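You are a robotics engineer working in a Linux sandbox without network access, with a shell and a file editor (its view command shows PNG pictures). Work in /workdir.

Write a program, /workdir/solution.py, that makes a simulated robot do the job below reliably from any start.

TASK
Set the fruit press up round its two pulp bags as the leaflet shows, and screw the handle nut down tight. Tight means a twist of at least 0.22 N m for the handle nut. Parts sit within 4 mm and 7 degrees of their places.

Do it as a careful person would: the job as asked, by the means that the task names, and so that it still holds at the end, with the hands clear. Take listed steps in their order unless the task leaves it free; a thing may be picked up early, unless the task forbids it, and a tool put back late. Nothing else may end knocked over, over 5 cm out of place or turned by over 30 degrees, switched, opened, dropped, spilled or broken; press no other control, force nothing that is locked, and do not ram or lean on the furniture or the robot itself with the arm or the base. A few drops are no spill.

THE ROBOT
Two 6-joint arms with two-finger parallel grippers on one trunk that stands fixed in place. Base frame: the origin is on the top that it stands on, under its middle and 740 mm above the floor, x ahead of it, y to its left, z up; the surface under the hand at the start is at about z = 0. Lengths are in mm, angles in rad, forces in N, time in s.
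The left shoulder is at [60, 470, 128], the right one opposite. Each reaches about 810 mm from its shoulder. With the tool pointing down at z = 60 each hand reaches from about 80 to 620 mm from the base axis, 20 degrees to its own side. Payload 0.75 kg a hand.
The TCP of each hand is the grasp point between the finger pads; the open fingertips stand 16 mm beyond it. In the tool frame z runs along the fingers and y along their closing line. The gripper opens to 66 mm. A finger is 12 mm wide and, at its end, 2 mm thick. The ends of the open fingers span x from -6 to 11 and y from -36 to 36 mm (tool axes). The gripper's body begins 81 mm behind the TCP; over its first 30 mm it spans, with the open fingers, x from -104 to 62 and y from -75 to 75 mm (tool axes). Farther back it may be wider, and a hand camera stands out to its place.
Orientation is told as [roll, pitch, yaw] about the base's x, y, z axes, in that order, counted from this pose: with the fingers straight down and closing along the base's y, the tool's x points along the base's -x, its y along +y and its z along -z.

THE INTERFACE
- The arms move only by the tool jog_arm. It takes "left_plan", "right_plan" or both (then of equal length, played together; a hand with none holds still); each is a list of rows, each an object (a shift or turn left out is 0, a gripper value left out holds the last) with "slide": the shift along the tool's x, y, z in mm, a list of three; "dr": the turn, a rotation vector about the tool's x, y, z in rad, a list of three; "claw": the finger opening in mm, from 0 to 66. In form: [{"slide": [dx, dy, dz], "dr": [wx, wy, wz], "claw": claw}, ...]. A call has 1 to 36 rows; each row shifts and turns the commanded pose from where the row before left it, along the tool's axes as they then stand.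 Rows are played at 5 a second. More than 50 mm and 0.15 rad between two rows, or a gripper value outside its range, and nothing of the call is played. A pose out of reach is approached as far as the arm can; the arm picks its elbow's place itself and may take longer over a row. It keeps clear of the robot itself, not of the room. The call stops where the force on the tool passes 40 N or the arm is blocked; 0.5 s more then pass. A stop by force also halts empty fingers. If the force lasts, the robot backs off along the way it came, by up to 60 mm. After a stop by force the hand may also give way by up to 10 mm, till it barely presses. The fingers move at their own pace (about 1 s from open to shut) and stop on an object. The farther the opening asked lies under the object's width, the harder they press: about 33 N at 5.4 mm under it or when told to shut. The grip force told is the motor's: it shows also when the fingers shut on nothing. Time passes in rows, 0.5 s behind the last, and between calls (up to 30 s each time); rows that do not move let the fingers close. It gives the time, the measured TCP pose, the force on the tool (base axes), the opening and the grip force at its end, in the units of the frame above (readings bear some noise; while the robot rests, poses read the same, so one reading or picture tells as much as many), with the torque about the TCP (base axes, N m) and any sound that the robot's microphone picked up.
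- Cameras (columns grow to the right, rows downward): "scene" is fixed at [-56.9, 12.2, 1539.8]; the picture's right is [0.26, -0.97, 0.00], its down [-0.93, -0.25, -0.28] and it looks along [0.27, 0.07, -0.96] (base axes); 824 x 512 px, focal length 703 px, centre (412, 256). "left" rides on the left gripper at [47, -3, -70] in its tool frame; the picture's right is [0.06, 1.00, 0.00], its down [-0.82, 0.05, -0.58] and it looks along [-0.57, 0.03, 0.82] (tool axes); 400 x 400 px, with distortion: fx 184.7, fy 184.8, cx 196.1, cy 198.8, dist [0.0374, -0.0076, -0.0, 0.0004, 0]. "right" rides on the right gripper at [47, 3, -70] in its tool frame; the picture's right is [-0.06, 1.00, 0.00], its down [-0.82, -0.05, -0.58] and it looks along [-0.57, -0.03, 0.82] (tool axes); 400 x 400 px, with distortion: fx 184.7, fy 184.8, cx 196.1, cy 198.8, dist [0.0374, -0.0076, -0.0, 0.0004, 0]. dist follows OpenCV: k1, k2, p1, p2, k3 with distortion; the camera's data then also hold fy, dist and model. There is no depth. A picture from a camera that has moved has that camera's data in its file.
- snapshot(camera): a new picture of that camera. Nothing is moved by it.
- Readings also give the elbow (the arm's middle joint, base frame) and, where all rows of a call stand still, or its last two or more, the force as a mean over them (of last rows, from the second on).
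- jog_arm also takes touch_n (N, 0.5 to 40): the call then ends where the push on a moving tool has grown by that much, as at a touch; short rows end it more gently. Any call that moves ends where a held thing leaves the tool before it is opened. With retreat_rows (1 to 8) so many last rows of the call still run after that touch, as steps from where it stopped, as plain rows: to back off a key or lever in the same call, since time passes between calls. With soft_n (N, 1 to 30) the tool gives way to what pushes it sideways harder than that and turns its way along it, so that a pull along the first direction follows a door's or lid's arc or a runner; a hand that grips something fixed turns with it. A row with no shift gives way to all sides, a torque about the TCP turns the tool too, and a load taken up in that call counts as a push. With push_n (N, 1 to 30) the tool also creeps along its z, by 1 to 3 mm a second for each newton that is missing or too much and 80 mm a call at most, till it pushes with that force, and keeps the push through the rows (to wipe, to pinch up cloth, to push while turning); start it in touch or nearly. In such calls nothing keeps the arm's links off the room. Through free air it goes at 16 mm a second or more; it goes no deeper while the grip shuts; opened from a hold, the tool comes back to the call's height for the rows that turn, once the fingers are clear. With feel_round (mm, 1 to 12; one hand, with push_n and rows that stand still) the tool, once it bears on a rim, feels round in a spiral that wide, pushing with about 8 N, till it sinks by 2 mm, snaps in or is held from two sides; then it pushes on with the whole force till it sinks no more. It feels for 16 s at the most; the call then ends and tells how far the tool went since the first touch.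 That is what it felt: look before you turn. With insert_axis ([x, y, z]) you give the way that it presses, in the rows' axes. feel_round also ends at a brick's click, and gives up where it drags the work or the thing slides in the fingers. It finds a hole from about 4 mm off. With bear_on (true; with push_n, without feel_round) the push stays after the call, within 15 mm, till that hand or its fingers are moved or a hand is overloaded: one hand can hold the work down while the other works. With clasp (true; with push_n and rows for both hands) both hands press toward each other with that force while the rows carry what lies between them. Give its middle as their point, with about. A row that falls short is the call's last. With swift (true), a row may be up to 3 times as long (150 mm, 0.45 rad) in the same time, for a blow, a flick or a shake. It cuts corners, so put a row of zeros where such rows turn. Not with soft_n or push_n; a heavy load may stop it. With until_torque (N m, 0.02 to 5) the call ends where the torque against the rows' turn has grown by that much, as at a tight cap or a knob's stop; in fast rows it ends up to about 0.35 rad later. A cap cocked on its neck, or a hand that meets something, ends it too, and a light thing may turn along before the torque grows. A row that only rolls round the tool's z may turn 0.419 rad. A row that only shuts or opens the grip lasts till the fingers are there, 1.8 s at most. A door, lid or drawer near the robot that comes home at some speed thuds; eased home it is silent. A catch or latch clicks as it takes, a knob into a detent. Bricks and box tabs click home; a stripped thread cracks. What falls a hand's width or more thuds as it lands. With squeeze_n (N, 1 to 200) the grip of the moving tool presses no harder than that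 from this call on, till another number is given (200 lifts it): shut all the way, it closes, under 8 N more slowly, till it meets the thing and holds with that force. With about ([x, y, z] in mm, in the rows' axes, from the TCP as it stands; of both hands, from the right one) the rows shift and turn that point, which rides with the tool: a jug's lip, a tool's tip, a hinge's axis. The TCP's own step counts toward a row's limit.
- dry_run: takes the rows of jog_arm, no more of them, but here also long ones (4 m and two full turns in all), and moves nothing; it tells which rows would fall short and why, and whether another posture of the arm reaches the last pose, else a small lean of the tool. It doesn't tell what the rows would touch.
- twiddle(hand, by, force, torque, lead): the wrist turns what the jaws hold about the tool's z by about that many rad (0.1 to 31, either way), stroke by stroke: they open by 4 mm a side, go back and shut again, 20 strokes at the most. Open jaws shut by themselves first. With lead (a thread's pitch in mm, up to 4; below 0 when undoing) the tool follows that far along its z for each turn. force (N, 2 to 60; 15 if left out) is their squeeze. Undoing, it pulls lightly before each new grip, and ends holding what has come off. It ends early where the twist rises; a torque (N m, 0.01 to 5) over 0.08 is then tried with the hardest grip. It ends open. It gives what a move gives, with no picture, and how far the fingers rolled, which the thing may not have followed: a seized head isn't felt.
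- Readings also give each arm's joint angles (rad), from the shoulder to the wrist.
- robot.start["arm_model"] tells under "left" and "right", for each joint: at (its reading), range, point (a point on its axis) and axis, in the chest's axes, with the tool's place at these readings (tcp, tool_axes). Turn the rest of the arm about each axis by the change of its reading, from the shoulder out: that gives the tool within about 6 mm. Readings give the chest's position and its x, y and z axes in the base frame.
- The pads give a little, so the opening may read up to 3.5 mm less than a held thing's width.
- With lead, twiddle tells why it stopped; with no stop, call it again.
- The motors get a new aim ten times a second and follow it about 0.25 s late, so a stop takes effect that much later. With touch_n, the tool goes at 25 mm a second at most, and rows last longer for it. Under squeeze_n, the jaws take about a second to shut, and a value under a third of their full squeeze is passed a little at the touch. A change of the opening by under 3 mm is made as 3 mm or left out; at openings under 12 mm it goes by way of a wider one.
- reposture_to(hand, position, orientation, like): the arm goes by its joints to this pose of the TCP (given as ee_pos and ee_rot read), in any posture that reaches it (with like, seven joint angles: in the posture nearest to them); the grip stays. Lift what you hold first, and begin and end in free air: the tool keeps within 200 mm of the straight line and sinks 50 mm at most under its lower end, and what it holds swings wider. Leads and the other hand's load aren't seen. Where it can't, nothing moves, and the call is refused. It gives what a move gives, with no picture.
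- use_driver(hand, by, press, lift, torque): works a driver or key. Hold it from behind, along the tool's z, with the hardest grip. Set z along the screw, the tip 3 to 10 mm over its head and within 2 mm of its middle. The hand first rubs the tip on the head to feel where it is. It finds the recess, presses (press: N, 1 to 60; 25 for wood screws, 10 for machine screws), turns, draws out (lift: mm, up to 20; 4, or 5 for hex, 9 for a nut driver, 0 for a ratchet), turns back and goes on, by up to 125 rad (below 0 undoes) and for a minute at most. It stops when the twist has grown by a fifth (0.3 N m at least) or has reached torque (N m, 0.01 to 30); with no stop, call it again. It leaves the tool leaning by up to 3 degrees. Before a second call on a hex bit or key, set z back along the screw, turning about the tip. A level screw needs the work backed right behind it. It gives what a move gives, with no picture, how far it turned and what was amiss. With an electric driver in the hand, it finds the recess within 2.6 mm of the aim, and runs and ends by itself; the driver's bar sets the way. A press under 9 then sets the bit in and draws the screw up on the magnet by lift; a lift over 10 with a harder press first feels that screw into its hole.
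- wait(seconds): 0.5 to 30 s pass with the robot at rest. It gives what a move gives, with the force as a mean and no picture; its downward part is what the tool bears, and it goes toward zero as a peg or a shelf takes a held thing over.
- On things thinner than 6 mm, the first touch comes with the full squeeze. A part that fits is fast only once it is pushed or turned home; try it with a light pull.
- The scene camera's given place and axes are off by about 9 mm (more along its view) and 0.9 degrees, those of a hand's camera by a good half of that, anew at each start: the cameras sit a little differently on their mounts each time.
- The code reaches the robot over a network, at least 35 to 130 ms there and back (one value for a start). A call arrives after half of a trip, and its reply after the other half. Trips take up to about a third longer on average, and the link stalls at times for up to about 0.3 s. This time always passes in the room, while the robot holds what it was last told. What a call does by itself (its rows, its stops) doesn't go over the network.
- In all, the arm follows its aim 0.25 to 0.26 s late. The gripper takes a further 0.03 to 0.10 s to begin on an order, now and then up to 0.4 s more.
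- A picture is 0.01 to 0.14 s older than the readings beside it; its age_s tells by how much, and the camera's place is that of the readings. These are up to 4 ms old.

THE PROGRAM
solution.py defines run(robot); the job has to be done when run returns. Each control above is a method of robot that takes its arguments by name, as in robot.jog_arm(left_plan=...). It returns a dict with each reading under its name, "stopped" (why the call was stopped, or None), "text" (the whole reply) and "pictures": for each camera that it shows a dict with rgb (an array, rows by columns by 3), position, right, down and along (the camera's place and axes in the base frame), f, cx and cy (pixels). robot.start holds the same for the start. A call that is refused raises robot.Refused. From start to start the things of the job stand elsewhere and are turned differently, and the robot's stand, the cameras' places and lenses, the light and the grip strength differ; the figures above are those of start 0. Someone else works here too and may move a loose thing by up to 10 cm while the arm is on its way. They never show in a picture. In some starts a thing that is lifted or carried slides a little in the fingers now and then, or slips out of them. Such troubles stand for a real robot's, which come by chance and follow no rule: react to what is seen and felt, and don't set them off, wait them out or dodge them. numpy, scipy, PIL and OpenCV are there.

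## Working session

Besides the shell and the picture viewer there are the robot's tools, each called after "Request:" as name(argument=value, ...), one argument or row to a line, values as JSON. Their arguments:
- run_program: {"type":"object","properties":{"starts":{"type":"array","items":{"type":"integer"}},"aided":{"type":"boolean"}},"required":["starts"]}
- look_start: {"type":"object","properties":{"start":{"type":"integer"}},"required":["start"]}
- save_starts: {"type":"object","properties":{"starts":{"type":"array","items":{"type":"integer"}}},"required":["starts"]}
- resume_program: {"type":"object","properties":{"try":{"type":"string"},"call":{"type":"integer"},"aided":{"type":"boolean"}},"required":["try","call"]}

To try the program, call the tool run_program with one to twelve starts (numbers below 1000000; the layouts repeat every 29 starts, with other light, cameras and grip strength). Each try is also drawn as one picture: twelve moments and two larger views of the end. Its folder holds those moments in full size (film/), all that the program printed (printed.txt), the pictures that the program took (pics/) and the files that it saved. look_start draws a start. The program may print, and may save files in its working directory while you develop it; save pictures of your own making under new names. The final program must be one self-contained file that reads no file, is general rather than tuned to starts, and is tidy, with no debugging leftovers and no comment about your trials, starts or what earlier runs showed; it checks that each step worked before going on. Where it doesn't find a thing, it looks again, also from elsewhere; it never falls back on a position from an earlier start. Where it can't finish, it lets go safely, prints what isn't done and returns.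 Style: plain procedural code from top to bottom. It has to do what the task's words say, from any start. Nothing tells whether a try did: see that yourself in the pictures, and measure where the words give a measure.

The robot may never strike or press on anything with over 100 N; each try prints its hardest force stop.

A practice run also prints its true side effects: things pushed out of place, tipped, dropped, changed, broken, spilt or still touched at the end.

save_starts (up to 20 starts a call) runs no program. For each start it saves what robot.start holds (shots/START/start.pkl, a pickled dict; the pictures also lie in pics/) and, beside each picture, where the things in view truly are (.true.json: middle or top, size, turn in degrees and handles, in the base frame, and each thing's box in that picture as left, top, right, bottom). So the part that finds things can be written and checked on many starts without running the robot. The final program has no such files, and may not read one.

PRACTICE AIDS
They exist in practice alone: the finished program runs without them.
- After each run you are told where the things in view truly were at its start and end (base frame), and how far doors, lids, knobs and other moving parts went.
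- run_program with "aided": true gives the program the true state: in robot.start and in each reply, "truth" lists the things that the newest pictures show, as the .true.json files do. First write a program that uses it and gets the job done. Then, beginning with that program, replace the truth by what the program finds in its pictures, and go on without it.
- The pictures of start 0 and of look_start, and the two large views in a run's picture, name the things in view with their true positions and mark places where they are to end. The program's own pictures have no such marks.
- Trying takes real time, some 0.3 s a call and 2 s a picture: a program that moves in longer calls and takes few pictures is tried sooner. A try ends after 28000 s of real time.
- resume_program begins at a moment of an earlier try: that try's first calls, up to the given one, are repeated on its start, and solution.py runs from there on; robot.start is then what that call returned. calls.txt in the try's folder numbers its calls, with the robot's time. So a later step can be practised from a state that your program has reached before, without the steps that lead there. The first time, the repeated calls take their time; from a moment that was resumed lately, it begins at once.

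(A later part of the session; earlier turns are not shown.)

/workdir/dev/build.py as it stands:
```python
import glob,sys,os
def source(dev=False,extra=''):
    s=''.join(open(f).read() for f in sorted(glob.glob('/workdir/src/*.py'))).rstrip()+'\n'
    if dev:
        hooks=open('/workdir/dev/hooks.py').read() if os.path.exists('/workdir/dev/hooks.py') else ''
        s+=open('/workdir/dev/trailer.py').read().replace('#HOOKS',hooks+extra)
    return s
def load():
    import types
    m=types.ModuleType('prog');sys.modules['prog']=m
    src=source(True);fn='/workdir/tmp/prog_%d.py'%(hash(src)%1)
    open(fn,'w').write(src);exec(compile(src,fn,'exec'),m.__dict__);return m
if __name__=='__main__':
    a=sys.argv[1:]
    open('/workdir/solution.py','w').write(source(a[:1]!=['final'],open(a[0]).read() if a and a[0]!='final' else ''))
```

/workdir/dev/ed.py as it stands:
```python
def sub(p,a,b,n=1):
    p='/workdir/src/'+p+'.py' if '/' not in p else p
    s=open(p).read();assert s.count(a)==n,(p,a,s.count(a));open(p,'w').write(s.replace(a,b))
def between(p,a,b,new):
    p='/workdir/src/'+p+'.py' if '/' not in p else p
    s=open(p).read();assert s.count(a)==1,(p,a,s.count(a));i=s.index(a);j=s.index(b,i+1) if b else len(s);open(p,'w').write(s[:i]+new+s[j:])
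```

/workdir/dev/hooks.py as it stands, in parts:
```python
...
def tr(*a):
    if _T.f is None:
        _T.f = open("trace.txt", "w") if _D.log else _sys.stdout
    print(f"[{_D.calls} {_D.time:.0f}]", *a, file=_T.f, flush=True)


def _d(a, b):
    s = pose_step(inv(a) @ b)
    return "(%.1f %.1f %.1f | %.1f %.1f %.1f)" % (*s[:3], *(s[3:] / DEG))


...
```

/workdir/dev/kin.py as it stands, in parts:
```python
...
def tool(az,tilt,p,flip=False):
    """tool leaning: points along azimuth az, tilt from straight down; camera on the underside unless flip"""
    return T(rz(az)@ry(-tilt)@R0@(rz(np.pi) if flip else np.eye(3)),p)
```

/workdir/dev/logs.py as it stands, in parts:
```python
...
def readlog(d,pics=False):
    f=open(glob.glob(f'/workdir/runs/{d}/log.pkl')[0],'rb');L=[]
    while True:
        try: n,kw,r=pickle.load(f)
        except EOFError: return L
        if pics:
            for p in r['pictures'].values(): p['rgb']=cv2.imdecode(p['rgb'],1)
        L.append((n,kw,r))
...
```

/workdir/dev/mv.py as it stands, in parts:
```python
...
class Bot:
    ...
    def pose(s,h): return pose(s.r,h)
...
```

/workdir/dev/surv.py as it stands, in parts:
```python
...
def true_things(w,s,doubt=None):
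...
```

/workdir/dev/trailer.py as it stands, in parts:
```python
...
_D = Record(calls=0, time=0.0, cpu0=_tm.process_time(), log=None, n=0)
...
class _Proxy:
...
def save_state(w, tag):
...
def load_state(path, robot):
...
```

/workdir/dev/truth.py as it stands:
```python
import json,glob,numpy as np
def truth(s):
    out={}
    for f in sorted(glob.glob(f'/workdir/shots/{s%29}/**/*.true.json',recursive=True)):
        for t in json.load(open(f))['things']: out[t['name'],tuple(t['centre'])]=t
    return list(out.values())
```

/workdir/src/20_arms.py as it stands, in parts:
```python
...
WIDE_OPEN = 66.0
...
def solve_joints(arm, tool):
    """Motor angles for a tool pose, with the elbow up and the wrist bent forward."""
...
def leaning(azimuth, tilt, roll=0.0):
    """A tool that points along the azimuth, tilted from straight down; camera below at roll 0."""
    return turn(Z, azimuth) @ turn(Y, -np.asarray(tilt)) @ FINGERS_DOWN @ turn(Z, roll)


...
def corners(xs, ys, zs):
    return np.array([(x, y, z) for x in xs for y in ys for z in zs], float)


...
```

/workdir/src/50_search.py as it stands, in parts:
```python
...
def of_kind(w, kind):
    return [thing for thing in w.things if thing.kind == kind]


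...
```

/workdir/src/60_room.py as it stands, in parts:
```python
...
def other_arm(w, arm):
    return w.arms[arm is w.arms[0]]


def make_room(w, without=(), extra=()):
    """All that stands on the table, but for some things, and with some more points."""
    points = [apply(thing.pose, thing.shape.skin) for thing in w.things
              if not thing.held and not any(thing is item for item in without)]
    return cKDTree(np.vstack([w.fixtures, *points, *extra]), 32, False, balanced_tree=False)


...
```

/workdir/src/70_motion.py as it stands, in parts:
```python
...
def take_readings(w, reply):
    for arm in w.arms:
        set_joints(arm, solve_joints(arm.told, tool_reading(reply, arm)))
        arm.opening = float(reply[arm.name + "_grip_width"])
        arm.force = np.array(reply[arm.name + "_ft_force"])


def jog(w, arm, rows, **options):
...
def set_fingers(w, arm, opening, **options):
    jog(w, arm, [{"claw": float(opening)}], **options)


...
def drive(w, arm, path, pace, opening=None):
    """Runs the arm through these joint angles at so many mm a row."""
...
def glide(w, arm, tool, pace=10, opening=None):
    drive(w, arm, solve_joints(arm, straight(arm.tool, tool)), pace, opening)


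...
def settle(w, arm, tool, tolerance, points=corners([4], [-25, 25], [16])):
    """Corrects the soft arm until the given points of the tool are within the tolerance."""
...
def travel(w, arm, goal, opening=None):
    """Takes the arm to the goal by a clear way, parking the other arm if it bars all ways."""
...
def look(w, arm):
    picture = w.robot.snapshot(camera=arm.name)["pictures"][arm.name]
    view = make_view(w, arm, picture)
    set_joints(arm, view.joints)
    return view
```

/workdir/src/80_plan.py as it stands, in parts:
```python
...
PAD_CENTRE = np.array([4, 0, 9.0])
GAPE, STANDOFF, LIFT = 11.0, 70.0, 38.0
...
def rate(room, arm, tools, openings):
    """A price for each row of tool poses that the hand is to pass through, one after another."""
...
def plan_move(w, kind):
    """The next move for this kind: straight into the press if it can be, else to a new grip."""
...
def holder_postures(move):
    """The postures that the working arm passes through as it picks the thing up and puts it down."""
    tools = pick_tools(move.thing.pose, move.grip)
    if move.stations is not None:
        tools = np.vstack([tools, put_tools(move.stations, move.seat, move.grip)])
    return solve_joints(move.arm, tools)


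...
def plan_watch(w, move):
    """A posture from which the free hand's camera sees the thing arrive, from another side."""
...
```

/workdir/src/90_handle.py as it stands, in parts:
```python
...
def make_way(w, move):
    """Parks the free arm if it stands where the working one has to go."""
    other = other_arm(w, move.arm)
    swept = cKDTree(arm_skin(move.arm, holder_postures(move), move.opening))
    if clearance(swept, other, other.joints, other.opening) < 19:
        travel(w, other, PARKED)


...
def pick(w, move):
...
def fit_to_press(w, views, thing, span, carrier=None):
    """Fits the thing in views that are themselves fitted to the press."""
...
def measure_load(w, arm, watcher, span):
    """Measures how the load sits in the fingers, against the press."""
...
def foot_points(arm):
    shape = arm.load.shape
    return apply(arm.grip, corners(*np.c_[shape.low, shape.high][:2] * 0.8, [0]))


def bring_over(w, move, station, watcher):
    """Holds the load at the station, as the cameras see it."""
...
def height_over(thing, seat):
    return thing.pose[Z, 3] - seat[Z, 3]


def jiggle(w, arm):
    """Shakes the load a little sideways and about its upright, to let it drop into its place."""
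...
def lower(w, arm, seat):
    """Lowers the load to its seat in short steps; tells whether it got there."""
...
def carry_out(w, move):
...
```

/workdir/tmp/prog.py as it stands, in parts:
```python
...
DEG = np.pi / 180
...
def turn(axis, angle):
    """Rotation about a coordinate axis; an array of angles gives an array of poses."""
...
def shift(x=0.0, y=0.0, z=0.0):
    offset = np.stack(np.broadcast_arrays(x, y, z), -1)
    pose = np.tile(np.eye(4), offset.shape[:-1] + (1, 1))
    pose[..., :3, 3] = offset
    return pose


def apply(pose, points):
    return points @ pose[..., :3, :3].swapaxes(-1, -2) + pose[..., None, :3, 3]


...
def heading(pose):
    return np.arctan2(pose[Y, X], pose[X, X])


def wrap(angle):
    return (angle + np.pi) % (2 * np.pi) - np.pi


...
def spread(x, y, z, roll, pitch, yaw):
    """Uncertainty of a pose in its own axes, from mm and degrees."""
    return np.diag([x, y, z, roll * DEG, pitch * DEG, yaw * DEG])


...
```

View /workdir/runs/014_start14/film.png

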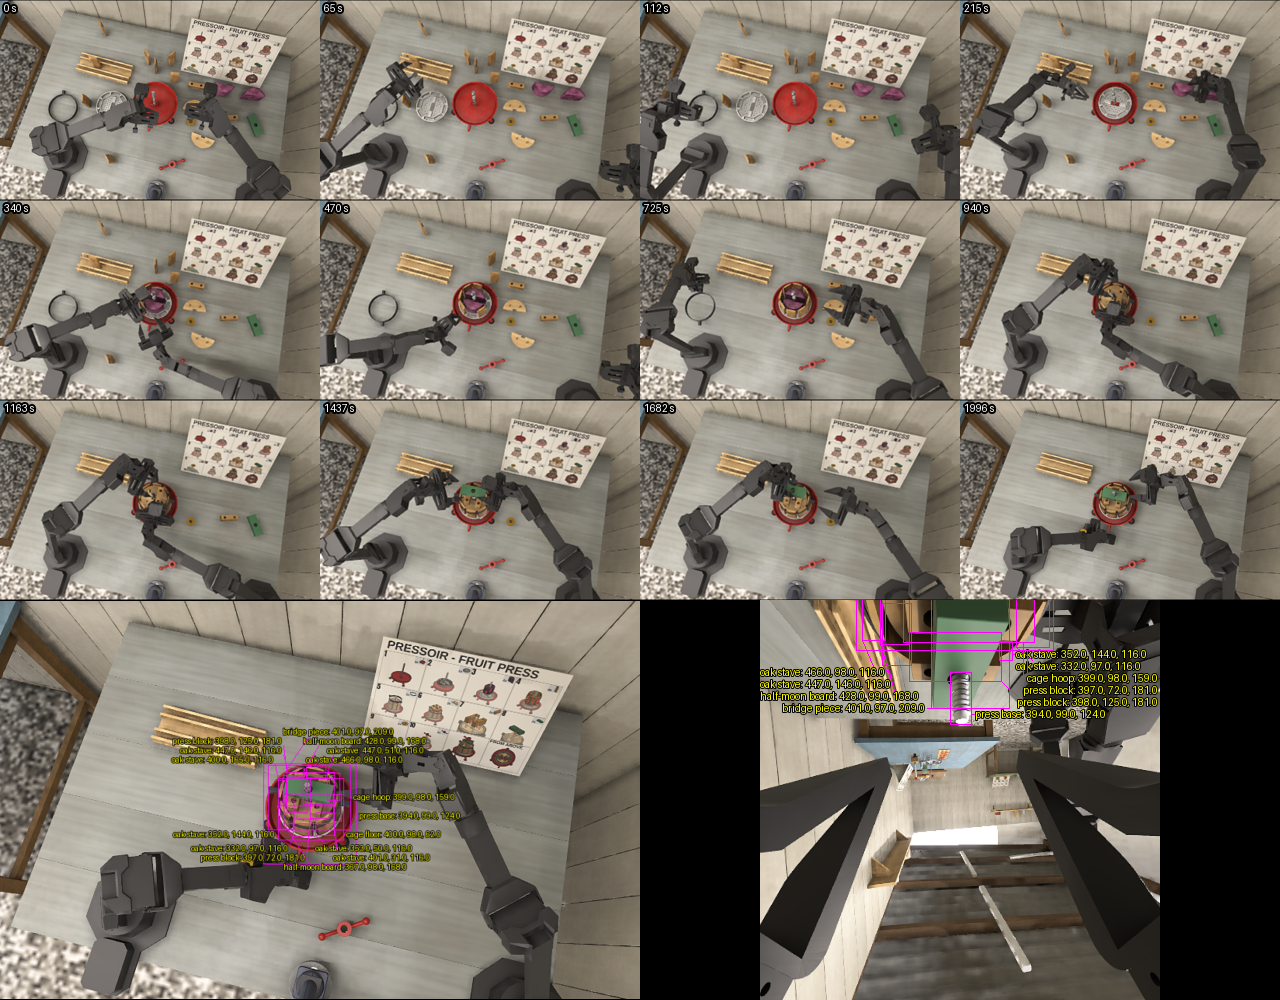

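```bash
cd /workdir && cp -r src tmp/src_bak2 && cat > tmp/e.py <<'EOF'
import sys;sys.path.insert(0,'dev')
from ed import *
between('80_plan','    ("floor", (0, 0, 0), [0]','\n\ndef make_grips','''    ("floor", (0, 0, 1.2), [0], [(0, 216), (0, 11)]),
    ("bag", (31.5, 0, 7), [0, 180], [(30, 39), (0, 20)]),
    ("stave", (66.5, 0, 7.2), range(0, 360, 45), [(28, 33), (0, 21)]),
    ("hoop", (0, 0, 101.6), [0], [(0, 118), (0, 30)]),
    ("board", (29.5, 0, 99.3), [0, 180], [(22, 46), (0, 32)]),
    ("block", (0, 26, 115), [0, 180], [(18, 42), (0, 28)]),
    ("plate", (0, 0, 149.1), [0], [(0, 70), (0, 59)]),
    ("washer", (0, 0, 171), [0], [(0, 48), (0, 37)]),
    ("nut", (0, 0, 201), [0], [(0, 20), (0, 8)]))}
''')
between('90_handle','def lower(','\n\ndef put','''def lower(w, arm, seat):
    """Lowers the load to its seat in short steps; tells whether it got there."""
    owed, jiggles = 0.0, 0
    while height_over(arm.load, seat) > 0.3:
        height = height_over(arm.load, seat)
        if owed > 3.5 and height < 3:
            break
        if owed > 6:
            if jiggles == 2:
                return False
            jiggles, step = jiggles + 1, 0
            jiggle(w, arm)
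        else:
            step = min(height + 1.2, 9, 9 - owed)
            aside = np.clip(0.5 * (seat - arm.load.pose)[:2, 3], -1, 1)
            glide(w, arm, shift(*aside, -step) @ arm.tool, 3)
        owed = max(0, owed + step - height + height_over(arm.load, seat))
    return True
''')
EOF
python tmp/e.py && cat > tmp/x1.py <<'EOF'

def dump(w, a, tag):
    tr(tag, "tcp", a.tool[:3, 3], "load", None if not a.load else _d(w.tray, a.load.pose), "F", a.force, "w", a.opening)

def run(robot):
    w = load_state("/workdir/runs/014_start14/state_25_washer_c1011.pkl", robot)
    take_readings(w, robot.start)
    carry_out(w, plan_move(w, "washer"))
    while True:
        move = plan_move(w, "nut")
        if move.final:
            break
        carry_out(w, move)
    arm, thing = move.arm, move.thing
    make_way(w, move)
    travel(w, arm, holder_postures(move)[0], move.opening)
    watcher = other_arm(w, arm)
    travel(w, watcher, plan_watch(w, move), WIDE_OPEN)
    pick(w, move)
    travel(w, arm, solve_joints(arm, move.stations[0] @ inv(arm.grip)))
    measure_load(w, arm, watcher, 10)
    settle(w, arm, move.stations[0] @ inv(arm.grip), 2, foot_points(arm))
    glide(w, arm, move.stations[-1] @ inv(arm.grip), 6)
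    bring_over(w, move, move.stations[-1], watcher)
    save_state(w, "over_c%d" % _D.calls)
    dump(w, arm, "over")
    owed = 0
    for k in range(14):
        z = arm.load.pose[Z, 3]
        glide(w, arm, shift(*np.clip(0.5 * (move.seat - arm.load.pose)[:2, 3], -1, 1), -3) @ arm.tool, 3)
        owed = max(0, owed + 3 - z + arm.load.pose[Z, 3])
        dump(w, arm, "down owed %.1f" % owed)
        if owed > 6:
            break
    measure_load(w, arm, watcher, 5)
    dump(w, arm, "end")
    save_state(w, "down_c%d" % _D.calls)
EOF
python dev/build.py tmp/x1.py && cat dev/fake.py && grep -n "^10[01][0-9]" runs/014_start14/calls.txt | cut -c1-150 | tail -12
```

```text
from surv import *
class Fake:
    """kinematic stand-in: checks row limits, returns readings, no real pictures"""
    def __init__(s,n):
        s.start=pickle.load(open(f'/workdir/shots/{n%29}/start.pkl','rb'));s.r={k:v for k,v in s.start.items() if k!='pictures'};s.r['stopped']=None
        s.M={h:rp(s.r,h) for h in ('left','right')};s.mount={h:inv(s.M[h])@camera_pose(s.start['pictures'][h]) for h in s.M};s.t=0;s.n=0;s.pics=0;s.trace=[]
    def jog_arm(s,**kw):
        for h in s.M:
            rows=kw.get(h+'_plan',[]);assert len(rows)<=36
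            for r in rows:
                d=np.array(r.get('slide',[0,0,0]));a=np.array(r.get('dr',[0,0,0]));assert norm(d)<=50 and norm(a)<=.15,(d,a)
                s.M[h]=s.M[h]@step_pose(np.r_[d,a]);s.t+=.2;s.trace.append((h,s.M[h]))
                if 'claw' in r: s.r[h+'_grip_width']=r['claw']
            s.r[h+'_ee_pos']=s.M[h][:3,3].tolist();s.r[h+'_ee_rot']=Rotation.from_matrix((s.M[h]@FINGERS_DOWN)[:3,:3]).as_euler('xyz').tolist()
        s.t+=.55;s.n+=1;s.r['time']=s.t;return dict(s.r)
    def snapshot(s,camera):
        C=s.M[camera]@s.mount[camera];s.pics+=1
        return dict(pictures={camera:dict(s.start['pictures'][camera],position=C[:3,3],right=C[:3,0],down=C[:3,1],along=C[:3,2])})
1008:1008 1773.4 s jog_arm
1009:1009 1775.3 s jog_arm
1010:1010 1775.4 s snapshot
1011:1011 1775.5 s snapshot
1012:1012 1783.7 s jog_arm
1013:1013 1790.6 s jog_arm
1014:1014 1790.6 s snapshot
1015:1015 1792.1 s jog_arm
1016:1016 1793.7 s jog_arm
1017:1017 1794.6 s jog_arm
1018:1018 1796.0 s jog_arm
1019:1019 1797.8 s jog_arm
```

Request:
resume_program(
  try="014_start14",
  call=1009,
)

```text
start 14: the program ran to its end; ended at 1861 s after 52 calls; force stops 0; side effects: press nut is still touched; picture: runs/015_start14/film.png
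truly, at the start (base frame, mm): press base middle [395.0, 100.0, 124.0], turned -90.0 degrees; cage floor middle [345.0, 313.0, 12.0], turned -180.0 degrees; oak stave middle [94.0, 237.0, 60.0], turned -138.0 degrees; oak stave middle [537.0, 449.0, 68.0], turned 91.0 degrees; oak stave middle [628.0, 198.0, 60.0], turned 45.0 degrees; oak stave middle [553.0, 37.0, 60.0], turned 95.0 degrees; oak stave middle [742.0, 476.0, 60.0], turned -132.0 degrees; oak stave middle [334.0, 432.0, 60.0], turned -164.0 degrees; oak stave middle [593.0, 142.0, 60.0], turned -167.0 degrees; oak stave middle [649.0, 71.0, 60.0], turned 143.0 degrees; cage hoop middle [279.0, 560.0, 9.0], turned -163.0 degrees; pulp bag middle [547.0, -211.0, 46.0], turned 88.0 degrees; half-moon board middle [448.0, -95.0, 20.0], turned -84.0 degrees; press block middle [552.0, -81.0, 17.0], turned 2.0 degrees; pulp bag middle [563.0, -359.0, 46.0], turned -83.0 degrees; half-moon board middle [276.0, -164.0, 20.0], turned 83.0 degrees
truly, at the end (base frame, mm): press base middle [394.0, 99.0, 124.0], turned -90.0 degrees; cage floor middle [400.0, 98.0, 62.0], turned -90.0 degrees; oak stave middle [466.0, 98.0, 116.0], turned -90.0 degrees; oak stave middle [400.0, 165.0, 116.0], turned 0.0 degrees; oak stave middle [352.0, 144.0, 116.0], turned 46.0 degrees; oak stave middle [353.0, 50.0, 116.0], turned 136.0 degrees; oak stave middle [447.0, 51.0, 116.0], turned -135.0 degrees; oak stave middle [447.0, 146.0, 116.0], turned -45.0 degrees; oak stave middle [332.0, 97.0, 116.0], turned 91.0 degrees; oak stave middle [401.0, 32.0, 116.0], turned -179.0 degrees; cage hoop middle [399.0, 98.0, 159.0], turned -87.0 degrees; half-moon board middle [427.0, 99.0, 168.0], turned -91.0 degrees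; press block middle [396.0, 73.0, 181.0], turned -91.0 degrees; pulp bag middle [433.0, 98.0, 102.0], turned -90.0 degrees; half-moon board middle [368.0, 98.0, 168.0], turned 89.0 degrees; press block middle [398.0, 125.0, 181.0], turned -89.0 degrees
[52 1861s] END cpu 6
```

```bash
cd /workdir; cat runs/015_start14/trace.txt | cut -c1-200; ls runs/015_start14 runs/015_start14/pics | tail -40; tail -3 runs/015_start14/calls.txt
```

```text
[0 1775] ==== MOVE 1 washer left final tilt 20 w 41 from [364. -94.] to [400.  99.] cpu 2
[0 1775]    route 34 pts mingap 11
[1 1784] travel left err 1.4
[1 1784]    route 21 pts mingap 43
[2 1791] travel right err 1.2
[3 1791] locate (-2.0 2.3 1.6 | -0.1 -0.1 0.8) sup 0.81 merit 0.77 n 343
[4 1792]    glide 33 err [ 1.  -1.2  3.1] F [-1.7  3.9  0.3]
[5 1794]    glide 34 err [-0.1 -0.2 -1. ] F [-2.8  4.7  0.3]
[5 1794] settle 0 calls 0.5
[6 1796] fingers 0 -> 41.0
[7 1797]    glide 38 err [-2.3  1.7 -4.1] F [ 0.8 -1.5 -1.4]
[7 1797] settle 0 calls 3.4
[7 1797]    route 58 pts mingap 8
[10 1815] travel left err 2.4
[12 1815] fit (-0.4 1.8 -0.5 | 1.2 1.3 0.0) sup 0.67 n 184 views 0.64/935(-1.6 0.4 0.2 | 0.0 0.0 0.2) 0.59/597(-2.0 -0.5 3.0 | -0.1 -0.2 0.0)
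[12 1815] settle 0 calls 1.9
[13 1817]    glide 13 err [ 1.4 -1.  -0.8] F [ 4.8 -4.1  1.2]
[14 1818]    glide 2 err [0.1 0.2 0. ] F [ 4.2 -3.   1.6]
[14 1818] settle 1 calls 0.5
[16 1818] fit (0.3 -0.3 -0.2 | -0.1 0.5 0.1) sup 0.65 n 192 views 0.62/931(-1.4 0.2 0.4 | 0.1 -0.0 0.2) 0.59/579(-1.9 -0.9 3.2 | -0.1 -0.2 0.0)
[16 1818] settle 0 calls 0.7
[17 1819]    glide 9 err [ 0.4 -0.4  0.6] F [ 4.7 -3.5  0.9]
[18 1821]    glide 8 err [ 0.8 -0.6 -0.2] F [ 4.  -3.3  0.6]
[19 1822]    glide 9 err [-0.2  0.7  0.1] F [ 3.7 -3.6  1.3]
[20 1823]    glide 8 err [0.2 0.1 0.8] F [ 4.3 -4.1  0.7]
[21 1824]    glide 4 err [ 0.1 -0.   2.6] F [ 4.  -2.6  1.7]
[21 1824] lower True (0.0 0.3 1.4 | 0.1 -0.0 0.4)
[22 1825] fingers 52.0 -> 51.9
[23 1827]    glide 55 err [-0.8 -0.9 -1.4] F [ 0.2 -1.3 -2.2]
[25 1827] CHECK (-0.5 0.1 -0.6 | 1.7 0.3 -0.3) sup 0.73 n 166 views 0.61/1075(-1.6 -1.1 0.5 | -0.3 0.0 0.2) 0.61/569(-1.8 -0.9 3.2 | -0.2 -0.2 -0.0)
[25 1827] seated (-0.5 0.4 0.8 | 1.8 0.3 0.1)
[25 1827] ==== MOVE 2 nut left final tilt 20 w 35 from [136. -49.] to [400.  99.] cpu 4
[25 1827]    route 35 pts mingap 11
[26 1835] travel left err 2.0
[26 1835]    route 9 pts mingap 60
[27 1837] travel right err 3.5
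[28 1837] locate (1.3 -2.4 0.4 | -0.0 0.2 0.2) sup 0.79 merit 0.79 n 448
[29 1839]    glide 38 err [0.9 0.6 0.2] F [ 0.6 -0.1  0. ]
[30 1840]    glide 32 err [ 0.5 -0.1 -0.8] F [-0.3  2.9  0. ]
[30 1840] settle 0 calls 0.6
[31 1841] fingers 0 -> 35.5
[32 1843]    glide 38 err [-0.4  2.4 -6.2] F [ 0.6 -1.1 -5. ]
[32 1843] settle 0 calls 3.5
[32 1843]    route 32 pts mingap 14
[33 1847] travel left err 3.6
[35 1847] fit (-0.7 0.9 0.1 | 1.8 -0.6 0.2) sup 0.58 n 353 views 0.61/895(-1.2 0.3 1.8 | -0.1 0.1 0.3) 0.42/395(-1.6 -0.3 1.4 | -0.0 -0.1 -0.3)
[36 1849]    glide 4 err [-1.5 -2.7  0.5] F [ 0.8 -0.4 -2.6]
[37 1850]    glide 2 err [-0.2  0.1 -4.9] F [ 4.  -4.4  0. ]
[37 1850] settle 2 calls 2.4
[38 1851]    glide 7 err [ 0.4 -0.7  2. ] F [ 3.6 -6.4  0.3]
[38 1851] settle 0 calls 1.4
[40 1851] fit (-0.2 -0.1 -0.1 | -1.0 0.9 -0.3) sup 0.59 n 362 views 0.59/877(-1.2 0.6 1.6 | 0.1 0.1 0.3) 0.45/396(-1.5 -0.7 2.1 | -0.0 -0.1 -0.4)
[41 1852]    glide 2 err [0.3 1.  0.3] F [ 3.3 -4.2 -0.6]
[42 1853]    glide 1 err [ 0.3  0.3 -2.1] F [ 3.5 -5.2  0.2]
[43 1854]    glide 1 err [ 0.2  0.3 -1.2] F [-0.2  0.2 -3.7]
[43 1854] settle 3 calls 1.0
[43 1854] over tcp [399.92  99.47 288.4 ] load (0.3 0.4 207.3 | -0.1 -0.0 180.0) F [-0.2  0.2 -3.7] w 35.5
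[44 1855]    glide 3 err [-0.8 -0.2  3.4] F [ 2.4 -3.  -1.9]
[44 1855] down owed 3.4 tcp [399.02  99.08 288.81] load (-0.6 -0.0 207.7 | 0.0 0.1 179.9) F [ 2.4 -3.  -1.9] w 35.5
[45 1856]    glide 3 err [-0.2 -0.2 -0.4] F [ 3.2 -4.6 -0.2]
[45 1856] down owed 3.0 tcp [399.21  98.76 285.41] load (-0.5 -0.3 204.3 | 0.2 -0.1 180.0) F [ 3.2 -4.6 -0.2] w 35.5
[46 1857]    glide 3 err [ 0.5 -0.8 -0.5] F [ 4.2 -4.6  1. ]
[46 1857] down owed 2.5 tcp [399.9   98.14 281.91] load (0.2 -0.9 200.8 | 0.1 -0.1 179.9) F [ 4.2 -4.6  1. ] w 35.5
[47 1858]    glide 3 err [-0.1 -0.1  0.5] F [ 3.9 -5.2  0.7]
[47 1858] down owed 3.0 tcp [399.7   98.53 279.42] load (0.0 -0.5 198.3 | 0.1 -0.1 179.8) F [ 3.9 -5.2  0.7] w 35.5
[48 1859]    glide 3 err [ 0.2 -0.  -0.7] F [ 4.2 -5.8 -1. ]
[48 1859] down owed 2.3 tcp [399.89  98.8  275.73] load (0.2 -0.3 194.6 | 0.2 0.1 180.0) F [ 4.2 -5.8 -1. ] w 35.5
[49 1860]    glide 3 err [ 0.2 -0.2  3. ] F [ 5.1 -7.4  1. ]
[49 1860] down owed 5.3 tcp [399.79  98.91 275.73] load (0.2 -0.4 194.6 | -0.3 0.5 179.9) F [ 5.1 -7.4  1. ] w 35.5
[50 1861]    glide 3 err [ 0.3 -0.3  3. ] F [ 6.3 -7.6  3.9]
[50 1861] down owed 8.4 tcp [399.7   99.01 275.74] load (0.4 -0.5 194.6 | -0.9 1.2 179.8) F [ 6.3 -7.6  3.9] w 35.5
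[52 1861] fit (-0.5 0.2 -0.3 | 0.0 -0.1 -0.6) sup 0.56 n 372 views 0.59/900(-0.9 1.1 2.1 | 0.2 0.1 0.2) 0.40/354(-1.7 -0.9 1.6 | -0.1 -0.0 -0.4)
[52 1861] end tcp [399.65  98.91 275.99] load (0.9 -0.8 194.6 | -0.8 1.1 179.2) F [ 6.3 -7.6  3.9] w 35.5
film.png
log.pkl
pics
printed.txt
solution.py
state_01_washer_c0.pkl
state_02_nut_c25.pkl
state_down_c52.pkl
state_over_c43.pkl
trace.txt

runs/015_start14/pics:
1074_left.json
1074_left.png
1082_left.json
1082_left.png
1083_right.json
1083_right.png
1086_left.json
1086_left.png
1087_right.json
1087_right.png
1095_left.json
1095_left.png
1096_right.json
1096_right.png
1099_left.json
1099_left.png
1105_left.json
1105_left.png
1106_right.json
1106_right.png
1110_left.json
1110_left.png
1111_right.json
1111_right.png
1122_left.json
1122_left.png
1123_right.json
1123_right.png
1059 1860.8 s jog_arm
1060 1860.9 s snapshot
1061 1861.0 s snapshot
```

```bash
cd /workdir
cat > tmp/e.py <<'EOF'
import sys;sys.path.insert(0,'dev')
from ed import *
sub('80_plan','("nut", (0, 0, 201), [0], [(0, 20), (0, 8)])','("nut", (0, 0, 194.6), [0], [(0, 26), (0, 14)])')
sub('70_motion','''        arm.force = np.array(reply[arm.name + "_ft_force"])
''','''        arm.force = np.array(reply[arm.name + "_ft_force"])
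        arm.torque = np.array(reply[arm.name + "_ft_torque"])
''')
EOF
python tmp/e.py
cat > src/95_nut.py <<'EOF'


# ---------------------------------------------------------------- screwing the nut down

HUB_WIDTH, OVER_HANDLES, PITCH = 35.0, 23.0, 4.0
NOTCH = 5 * DEG


def hub_grip(tilt, roll):
    """A tool pose that holds the nut's hub above its handles, in the nut's frame."""
    tool = leaning(0, tilt, roll)
    pad, tips = apply(tool, PAD_CENTRE + (0, 0, 3))[0], apply(tool, corners((-1, 9), [0], [16]))
    return shift(-pad[X], -pad[Y], OVER_HANDLES - tips[:, Z].min()) @ tool


def hub_tools(w, wrench, azimuths, heights):
    return w.tray @ turn(Z, azimuths) @ shift(z=heights) @ wrench.grip


def plan_strokes(w, nut):
    """The arm, grip and falling azimuths that give a long, easy stroke round the spindle."""
    room, best, choice = make_room(w, [nut]), 0, None
    for arm in w.arms:
        ahead = inv(w.tray) @ arm.stand
        azimuths = np.arctan2(-ahead[Y, 3], -ahead[X, 3]) + NOTCH * np.arange(15, -16, -1)
        for tilt, roll in corners(range(10, 61, 5), (0, 180), [0])[:, :2] * DEG:
            wrench = Record(arm=arm, grip=hub_grip(tilt, roll))
            tools = hub_tools(w, wrench, azimuths[:, None], height_over(nut, w.tray) + np.array([-15, 15]))
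            easy = rate(room, arm, tools, np.full(len(tools), HUB_WIDTH + GAPE)) < 3
            span = min(np.argmin(np.r_[half, False]) for half in (easy[15:], easy[15::-1])) - 1
            if span * np.cos(tilt) > best:
                best, choice = span * np.cos(tilt), wrench
                wrench.azimuths = azimuths[15 - span:16 + span]
    if choice is None:
        raise RuntimeError("no hand can turn the nut")
    return choice
EOF
cat > tmp/x1.py <<'EOF'

def nutlook(w, nut, arm):
    nut.doubt = spread(1, 1, 3, 2, 2, 8)
    nut.placed = False
    fit_to_press(w, [look(w, a) for a in w.arms], nut, 6)
    tr("NUT", _d(w.tray, nut.pose), "h %.1f" % height_over(nut, w.tray))

def run(robot):
    w = load_state("/workdir/runs/014_start14/state_25_washer_c1011.pkl", robot)
    take_readings(w, robot.start)
    carry_out(w, plan_move(w, "washer"))
    move = plan_move(w, "nut")
    carry_out(w, move)
    nut = move.thing
    wr = plan_strokes(w, nut); arm = wr.arm; az = wr.azimuths
    tr("wrench", arm.name, "tilt", np.arccos(-wr.grip[2, 2]) / DEG, az[[0, -1]] / DEG)
    travel(w, arm, solve_joints(arm, hub_tools(w, wr, az[0], height_over(nut, w.tray) + 22)), 46)
    done = False
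    for stroke in range(16):
        nutlook(w, nut, arm)
        h = height_over(nut, w.tray)
        tool = hub_tools(w, wr, az[0], h)
        glide(w, arm, tool, 5)
        settle(w, arm, tool, 1.2)
        set_fingers(w, arm, 0, squeeze_n=200)
        a0 = heading(inv(w.tray) @ arm.tool @ inv(wr.grip)); step = 6 if h > 187 else 2
        prev = hub_tools(w, wr, az[0], h)
        for k in range(step, len(az), step):
            tools = hub_tools(w, wr, az[k - step:k + 1], h - PITCH * NOTCH / (2 * np.pi) * np.arange(k - step, k + 1) - np.minimum(np.arange(k - step, k + 1), 3) / 2)
            keep = arm.joints
            arm.joints = solve_joints(arm, tools[0])
            drive(w, arm, solve_joints(arm, tools[1:]), 20)
            s = inv(w.tray) @ arm.tool @ inv(wr.grip)
            lag = wrap(heading(s) - a0 - (az[k] - az[0])) / DEG
            tz = arm.torque[Z] + np.cross((arm.tool - w.tray)[:3, 3], arm.force)[Z] / 1000
            tr("S", stroke, k, "pos", s[:3, 3].round(1), "lag %.1f" % lag, "Tz %.2f T6 %.2f" % (tz, arm.torque @ arm.tool[:3, Z]), "T", arm.torque, "F", arm.force, "w", arm.opening, _D.text)
            if lag > 14:
                done = True
                break
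        turned = heading(s) - a0
        nut.pose = shift(z=s[Z, 3] - h) @ nut.pose @ turn(Z, turned)
        set_fingers(w, arm, 46)
        h = height_over(nut, w.tray)
        glide(w, arm, shift(z=10) @ arm.tool, 8)
        if done:
            break
        drive(w, arm, solve_joints(arm, hub_tools(w, wr, az[:k][::-1], h + 12)), 38)
    nutlook(w, nut, arm)
    glide(w, arm, arm.tool @ shift(z=-50), 10)
    nutlook(w, nut, arm)

_put0 = _Proxy.put
def _put(s, name, kw, reply):
    _D.text = " ".join(l for l in reply.get("text", "").split("\n") if "sound" in l.lower() or "crack" in l or "click" in l)
    _put0(s, name, kw, reply)
_Proxy.put = _put
EOF
cat > tmp/y1.py <<'EOF'
import sys;sys.path.insert(0,'dev')
from logs import *
from truth import truth
w=load_state('runs/015_start14/state_down_c52.pkl',None)
nut=of_kind(w,'nut')[0];nut.held=False
for a in w.arms:a.load=None
t0=w.tray.copy();P=[(t,t.pose.copy()) for t in w.things]
for s in range(29):
    b=[t for t in true_things(w,s) if t.kind=='base'][0]
    D=shift(*(b.pose-t0)[:2,3]);w.tray=D@t0
    for t,p in P: t.pose=D@p
    r=plan_strokes(w,nut);print(s,w.tray[:2,3].round(),r.arm.name,'R %.0f tilt %.0f'%(norm((w.tray-r.arm.stand)[:2,3]),np.arccos(-r.grip[2,2])/DEG),'roll',r.grip[1,1].round(),'span',round(np.ptp(r.azimuths)/DEG))
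EOF
python dev/build.py tmp/x1.py; python tmp/y1.py
```

```text
0 [391. 102.] left R 497 tilt 25 roll 1.0 span 150
1 [421.  58.] left R 550 tilt 40 roll 1.0 span 120
2 [372.  54.] left R 523 tilt 40 roll 1.0 span 150
3 [363.  97.] left R 483 tilt 15 roll 1.0 span 150
4 [396. -15.] right R 568 tilt 45 roll 1.0 span 120
5 [397. 109.] left R 496 tilt 25 roll 1.0 span 150
6 [ 398. -100.] right R 503 tilt 30 roll 1.0 span 150
7 [413.  93.] left R 519 tilt 30 roll 1.0 span 140
8 [398. 100.] left R 504 tilt 30 roll 1.0 span 150
9 [403.  92.] left R 513 tilt 35 roll 1.0 span 150
10 [426.  82.] left R 536 tilt 40 roll 1.0 span 140
11 [340.  37.] left R 518 tilt 30 roll 1.0 span 140
12 [398. 100.] left R 504 tilt 30 roll 1.0 span 150
13 [398. 100.] left R 504 tilt 30 roll 1.0 span 150
14 [398. 100.] left R 504 tilt 30 roll 1.0 span 150
15 [349.  62.] left R 503 tilt 30 roll 1.0 span 150
16 [398. 100.] left R 504 tilt 30 roll 1.0 span 150
17 [324. -11.] right R 532 tilt 40 roll 1.0 span 140
18 [398. 100.] left R 504 tilt 30 roll 1.0 span 150
19 [424. 104.] left R 518 tilt 30 roll 1.0 span 140
20 [350.  51.] left R 512 tilt 35 roll 1.0 span 150
21 [ 393. -114.] right R 490 tilt 20 roll 1.0 span 150
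22 [398. 100.] left R 504 tilt 30 roll 1.0 span 150
23 [383. 106.] left R 489 tilt 20 roll 1.0 span 150
24 [386. 109.] left R 489 tilt 20 roll 1.0 span 150
25 [348. -50.] right R 512 tilt 35 roll 1.0 span 150
26 [411. 100.] left R 512 tilt 35 roll 1.0 span 150
27 [398. 100.] left R 504 tilt 30 roll 1.0 span 150
28 [394.  46.] left R 542 tilt 40 roll 1.0 span 130
```

Request:
resume_program(
  try="014_start14",
  call=1009,
)

```text
start 14: the program ran to its end; ended at 2337 s after 318 calls; force stops 0; side effects: none; picture: runs/016_start14/film.png
truly, at the start (base frame, mm): press base middle [395.0, 100.0, 124.0], turned -90.0 degrees; cage floor middle [345.0, 313.0, 12.0], turned -180.0 degrees; oak stave middle [94.0, 237.0, 60.0], turned -138.0 degrees; oak stave middle [537.0, 449.0, 68.0], turned 91.0 degrees; oak stave middle [628.0, 198.0, 60.0], turned 45.0 degrees; oak stave middle [553.0, 37.0, 60.0], turned 95.0 degrees; oak stave middle [742.0, 476.0, 60.0], turned -132.0 degrees; oak stave middle [334.0, 432.0, 60.0], turned -164.0 degrees; oak stave middle [593.0, 142.0, 60.0], turned -167.0 degrees; oak stave middle [649.0, 71.0, 60.0], turned 143.0 degrees; cage hoop middle [279.0, 560.0, 9.0], turned -163.0 degrees; pulp bag middle [547.0, -211.0, 46.0], turned 88.0 degrees; half-moon board middle [448.0, -95.0, 20.0], turned -84.0 degrees; press block middle [552.0, -81.0, 17.0], turned 2.0 degrees; pulp bag middle [563.0, -359.0, 46.0], turned -83.0 degrees; half-moon board middle [276.0, -164.0, 20.0], turned 83.0 degrees
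truly, at the end (base frame, mm): press base middle [394.0, 99.0, 124.0], turned -90.0 degrees; cage floor middle [400.0, 98.0, 62.0], turned -90.0 degrees; oak stave middle [466.0, 98.0, 116.0], turned -90.0 degrees; oak stave middle [400.0, 165.0, 116.0], turned 0.0 degrees; oak stave middle [352.0, 144.0, 116.0], turned 46.0 degrees; oak stave middle [353.0, 50.0, 116.0], turned 136.0 degrees; oak stave middle [447.0, 51.0, 116.0], turned -135.0 degrees; oak stave middle [447.0, 146.0, 116.0], turned -45.0 degrees; oak stave middle [332.0, 97.0, 116.0], turned 90.0 degrees; oak stave middle [401.0, 32.0, 116.0], turned -179.0 degrees; cage hoop middle [399.0, 98.0, 159.0], turned -87.0 degrees; half-moon board middle [427.0, 99.0, 168.0], turned -92.0 degrees; press block middle [396.0, 73.0, 181.0], turned -91.0 degrees; half-moon board middle [368.0, 98.0, 168.0], turned 89.0 degrees; press block middle [398.0, 126.0, 181.0], turned -89.0 degrees; bridge piece middle [400.0, 98.0, 209.0], turned -90.0 degrees
[318 2336s] END cpu 14
```

```bash
cd /workdir; grep "wrench\|NUT\|lower\|seated" runs/016_start14/trace.txt | cut -c1-150; grep " S " runs/016_start14/trace.txt | cut -c1-170 | awk 'NR<=12 || NR%9==0' | head -40
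```

```text
[24 1827] lower True (-0.3 -0.1 1.1 | -0.2 -0.5 0.3)
[28 1830] seated (-0.6 0.4 0.7 | 2.2 -0.0 1.2)
[49 1859] lower True (-0.3 0.4 0.5 | 0.6 0.6 -0.1)
[53 1862] seated (-0.5 0.8 1.1 | 0.6 0.4 -0.1)
[53 1862] wrench left tilt 30.000000000000004 [  27.37 -122.63]
[56 1867] NUT (0.1 -0.7 195.6 | -0.7 -1.2 179.7) h 195.6
[69 1894] NUT (-0.1 -0.4 194.6 | 0.5 0.4 31.6) h 194.6
[82 1921] NUT (-0.1 -0.9 194.2 | -0.2 0.5 -116.1) h 194.2
[95 1946] NUT (-0.4 -0.7 193.1 | 0.7 0.7 95.6) h 193.1
[107 1972] NUT (0.0 -0.7 192.3 | 1.1 -0.2 -51.3) h 192.3
[121 1998] NUT (0.1 -0.5 191.4 | -0.4 -1.7 162.7) h 191.4
[133 2023] NUT (0.2 -0.8 190.4 | -0.3 0.1 13.2) h 190.4
[147 2050] NUT (-0.2 -1.3 189.9 | -1.0 -0.6 -135.0) h 189.9
[160 2076] NUT (-0.1 -0.9 188.9 | 0.5 0.6 72.6) h 188.9
[173 2102] NUT (0.3 -0.9 188.0 | 0.2 -0.5 -78.4) h 188.0
[186 2128] NUT (0.1 -0.5 187.5 | -0.3 -1.6 132.6) h 187.5
[199 2154] NUT (0.2 -0.6 186.5 | 0.5 0.1 -17.1) h 186.5
[221 2188] NUT (0.4 -0.7 185.5 | 0.1 -0.7 -167.8) h 185.5
[244 2224] NUT (0.1 -0.2 184.9 | 0.7 0.2 42.4) h 184.9
[266 2259] NUT (-0.1 -0.7 184.2 | -0.6 1.0 -107.5) h 184.2
[289 2294] NUT (-0.1 -1.0 183.3 | 0.0 1.2 106.3) h 183.3
[315 2333] NUT (-0.2 -1.0 183.4 | -0.9 0.3 -51.8) h 183.4
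[318 2336] NUT (0.2 -0.6 183.7 | 0.6 -0.1 -52.1) h 183.7
[60 1876] S 0 6 pos [  0.8  -0.1 195.7] lag 0.4 Tz 0.07 T6 0.02 T [0.15 0.12 0.06] F [ 4.1 -5.6  3.3] w 35.5 
[61 1878] S 0 12 pos [  1.2  -1.1 195.8] lag 0.4 Tz 0.07 T6 -0.05 T [0.05 0.08 0.06] F [ 5.  -7.2  2.4] w 35.5 
[62 1881] S 0 18 pos [  0.2  -1.2 195.8] lag 0.3 Tz 0.08 T6 -0.05 T [-0.16 -0.12  0.08] F [-0.8 -0.1  1. ] w 35.5 
[63 1884] S 0 24 pos [ -0.2  -1.3 195.6] lag 0.6 Tz 0.08 T6 -0.13 T [0.01 0.13 0.08] F [-3.   1.9  0.3] w 35.5 
[64 1887] S 0 30 pos [ -1.3  -0.8 194.9] lag 0.6 Tz 0.09 T6 -0.06 T [-0.12  0.05  0.08] F [-5.5  1.3  0.1] w 35.5 
[73 1902] S 1 6 pos [  0.3   0.3 194. ] lag -0.6 Tz 0.07 T6 0.13 T [0.36 0.1  0.06] F [ 2.4 -5.4  3.1] w 35.5 
[74 1905] S 1 12 pos [  0.5  -0.4 194.1] lag 0.6 Tz 0.05 T6 -0.04 T [0.09 0.12 0.05] F [ 2.5 -4.4  1.9] w 35.5 
[75 1907] S 1 18 pos [  0.3  -0.6 194. ] lag -0.1 Tz 0.04 T6 0.00 T [ 0.05 -0.06  0.04] F [-1.9  1.3  0.6] w 35.5 
[76 1910] S 1 24 pos [ -0.1  -0.6 193.6] lag -0.3 Tz 0.08 T6 0.01 T [-0.16 -0.13  0.07] F [-4.4  3.3  0.1] w 35.5 
[77 1913] S 1 30 pos [ -1.1  -0.2 193.3] lag 0.1 Tz 0.10 T6 -0.06 T [ 0.03 -0.07  0.09] F [-5.5  3.1 -0.1] w 35.5 
[86 1928] S 2 6 pos [  0.    0.  194.4] lag -0.3 Tz 0.06 T6 0.08 T [0.24 0.09 0.05] F [ 3.5 -5.5  3.1] w 35.5 
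[87 1930] S 2 12 pos [ -0.1  -0.2 194.3] lag 0.3 Tz 0.07 T6 -0.06 T [-0.01  0.02  0.06] F [ 2.8 -4.5  0.8] w 35.5 
[100 1958] S 3 18 pos [ -0.2   0.1 192. ] lag 0.2 Tz 0.04 T6 -0.02 T [-0.03 -0.04  0.04] F [-3.5  2.9 -0.1] w 35.1 
[125 2007] S 5 12 pos [ -0.4   0.  190.5] lag 0.9 Tz 0.07 T6 -0.09 T [0.03 0.17 0.07] F [ 2.7 -3.2  3.1] w 34.7 
[151 2057] S 7 6 pos [  1.3   0.1 189.4] lag 0.5 Tz 0.10 T6 -0.07 T [ 0.   -0.13  0.09] F [ 2.3 -4.3  2.8] w 34.3 
[168 2094] S 8 30 pos [ -1.2  -0.9 187.6] lag -0.4 Tz 0.08 T6 0.06 T [-0.24 -0.13  0.07] F [-6.2  3.7 -0.9] w 34.3 
[193 2143] S 10 24 pos [ -0.5  -1.1 186.1] lag 0.8 Tz 0.10 T6 -0.15 T [-0.19  0.13  0.1 ] F [-1.7 -0.3  0. ] w 34.3 
[209 2169] S 11 16 pos [  0.8  -1.1 185.6] lag 0.6 Tz 0.03 T6 -0.07 T [0.01 0.11 0.03] F [ 7.  -8.7 -0.7] w 34.3 
[226 2196] S 12 4 pos [  0.8   0.1 185.4] lag 0.2 Tz 0.13 T6 -0.03 T [0.13 0.15 0.12] F [ 5.1 -7.   3.7] w 34.3 
[235 2210] S 12 22 pos [ -0.1  -1.2 184.9] lag 0.6 Tz 0.09 T6 -0.16 T [0.06 0.18 0.09] F [-1.6 -0.5 -1.2] w 34.7 
[251 2235] S 13 10 pos [ -0.6   0.5 184.9] lag 0.3 Tz 0.02 T6 0.05 T [ 0.06 -0.15  0.01] F [ 2.2 -3.   2.2] w 34.7 
[260 2249] S 13 28 pos [ -0.4   0.7 184.1] lag -0.2 Tz 0.09 T6 -0.05 T [ 0.01 -0.03  0.07] F [-6.3  4.4  0.5] w 34.7 
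[277 2275] S 14 16 pos [ -0.1  -0.5 184. ] lag 0.8 Tz 0.06 T6 -0.10 T [-0.06  0.08  0.06] F [ 4.9 -6.  -0.3] w 34.3 
[297 2304] S 15 4 pos [  1.    0.1 181.5] lag 1.3 Tz 0.38 T6 -0.19 T [0.25 0.07 0.37] F [ 2.7 -5.9  3.9] w 35.9 
[306 2318] S 15 22 pos [ -0.5  -0.6 182. ] lag 1.3 Tz 0.41 T6 -0.25 T [-0.01 -0.2   0.4 ] F [-3.3  0.6  0.8] w 35.9 
```

```bash
cd /workdir && grep " S 1[45] " runs/016_start14/trace.txt | cut -c1-170 | tail -22; python - <<'EOF'
import sys;sys.path.insert(0,'dev')
from logs import *
L=readlog('016_start14');print(L[-8][2]['text'][:1200])
EOF
```

```text
[278 2277] S 14 18 pos [  0.1  -0.3 183.9] lag 0.8 Tz 0.07 T6 -0.12 T [0.06 0.17 0.07] F [-2.7  1.7 -1.2] w 34.7 
[279 2278] S 14 20 pos [ -0.1  -0.2 183.8] lag 1.2 Tz 0.15 T6 -0.14 T [0.07 0.05 0.15] F [-2.   1.5  0. ] w 34.7 
[280 2280] S 14 22 pos [ -0.3  -0.6 183.5] lag 1.3 Tz 0.27 T6 -0.17 T [-0.04 -0.11  0.26] F [-3.7  1.3  0.3] w 34.7 
[281 2282] S 14 24 pos [ -0.4  -0.3 183.4] lag 1.7 Tz 0.52 T6 -0.23 T [-0.11 -0.43  0.51] F [-4.7  2.1 -0.4] w 34.7 
[282 2283] S 14 26 pos [ -1.1  -0.6 183.2] lag 2.8 Tz 0.59 T6 -0.48 T [ 0.02 -0.05  0.58] F [-4.6  2.2 -1. ] w 35.1 
[283 2285] S 14 28 pos [ -1.1  -0.6 183. ] lag 1.2 Tz 0.35 T6 -0.22 T [-0.03 -0.15  0.34] F [-6.2  2.6 -0.4] w 35.9 
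[284 2286] S 14 30 pos [ -1.2  -0.3 183.1] lag 0.6 Tz 0.15 T6 -0.12 T [-0.01  0.01  0.14] F [-5.   2.2  0.5] w 34.7 
[296 2303] S 15 2 pos [  2.1   1.  181.7] lag 2.7 Tz 0.58 T6 -0.41 T [0.15 0.14 0.58] F [ 3.1 -6.5  2.4] w 35.1 
[297 2304] S 15 4 pos [  1.    0.1 181.5] lag 1.3 Tz 0.38 T6 -0.19 T [0.25 0.07 0.37] F [ 2.7 -5.9  3.9] w 35.9 
[298 2306] S 15 6 pos [  1.1   0.  181.5] lag 0.7 Tz 0.17 T6 -0.08 T [0.12 0.01 0.16] F [ 4.  -4.6  2.4] w 34.7 
[299 2307] S 15 8 pos [ -0.2  -0.6 181.7] lag 2.4 Tz 0.58 T6 -0.40 T [0.2  0.05 0.57] F [ 3.7 -5.7  3.7] w 35.1 
[300 2309] S 15 10 pos [  0.1  -0.5 181.7] lag 1.3 Tz 0.34 T6 -0.23 T [0.13 0.01 0.33] F [ 2.  -4.8  2.9] w 35.9 
[301 2310] S 15 12 pos [  0.1  -0.1 181.5] lag 0.6 Tz 0.14 T6 -0.08 T [0.11 0.02 0.14] F [ 2.3 -3.4  2.4] w 34.7 
[302 2312] S 15 14 pos [ -0.8  -0.4 181.9] lag 2.4 Tz 0.57 T6 -0.39 T [ 0.25 -0.05  0.57] F [ 2.1 -3.8  0.4] w 35.1 
[303 2314] S 15 16 pos [ -1.    0.3 181.8] lag 0.8 Tz 0.29 T6 -0.19 T [-0.03 -0.18  0.29] F [-0.5 -0.7 -0.8] w 35.9 
[304 2315] S 15 18 pos [  0.3  -0.7 182.1] lag 0.3 Tz 0.12 T6 -0.06 T [ 0.06 -0.06  0.12] F [-1.1  1.7  0.2] w 35.1 
[305 2317] S 15 20 pos [ -0.8  -0.4 182.1] lag 2.3 Tz 0.64 T6 -0.43 T [ 0.04 -0.24  0.63] F [-2.7  1.  -0.5] w 35.1 
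[306 2318] S 15 22 pos [ -0.5  -0.6 182. ] lag 1.3 Tz 0.41 T6 -0.25 T [-0.01 -0.2   0.4 ] F [-3.3  0.6  0.8] w 35.9 
[307 2320] S 15 24 pos [ -0.4  -0.3 181.8] lag 0.3 Tz 0.18 T6 -0.07 T [-0.02 -0.15  0.17] F [-3.6  1.7  0.4] w 35.1 
[308 2322] S 15 26 pos [ -1.2  -0.8 181.5] lag 2.3 Tz 0.65 T6 -0.44 T [ 0.05 -0.26  0.64] F [-5.8  2.2 -0.6] w 35.1 
[309 2323] S 15 28 pos [ -1.2  -0.6 181.1] lag 1.1 Tz 0.41 T6 -0.24 T [-0.04 -0.22  0.4 ] F [-6.   2.5 -0.1] w 35.9 
[310 2325] S 15 30 pos [ -3.3  -3.  181. ] lag 0.4 Tz 0.18 T6 -0.14 T [-0.06 -0.02  0.19] F [-6.3  2.3 -0.9] w 34.7 
time: 2325.7
left_ee_pos: [402.1, 98.7, 265.3]
left_ee_rot: [0.026, -0.483, -2.204]
left_ft_force: [-2.6, 1.1, -1.3]
left_mean force: [-4.15, 2.63, -2.25]
left_ft_torque: [-0.01, -0.01, 0.04]
left_grip_width: 45.6
left_gripper_force: 0.1
left_joint angles: [0.642, 0.529, 0.0, 0.754, 0.496, 1.796, -1.429]
left_elbow: [222.1, 349.0, 357.2]
right_ee_pos: [424.6, -24.7, 347.4]
right_ee_rot: [-0.035, -1.016, 1.752]
right_ft_force: [0.5, 0.2, 0.0]
right_mean force: [-0.36, -0.34, 0.27]
right_ft_torque: [0.0, 0.02, -0.04]
right_grip_width: 65.9
right_gripper_force: 0.0
right_joint angles: [0.62, 0.471, 0.0, 0.813, 0.885, 1.342, -1.087]
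right_elbow: [214.0, -359.8, 367.9]
left joints allow a turn about the tool's z of: [1.571, -4.363]
chest position: [0.0, 0.2, 127.9]
chest axes: [[1.0, 0.0, 0.0], [0.0, 1.0, 0.0], [0.0, 0.0, 1.0]]
```

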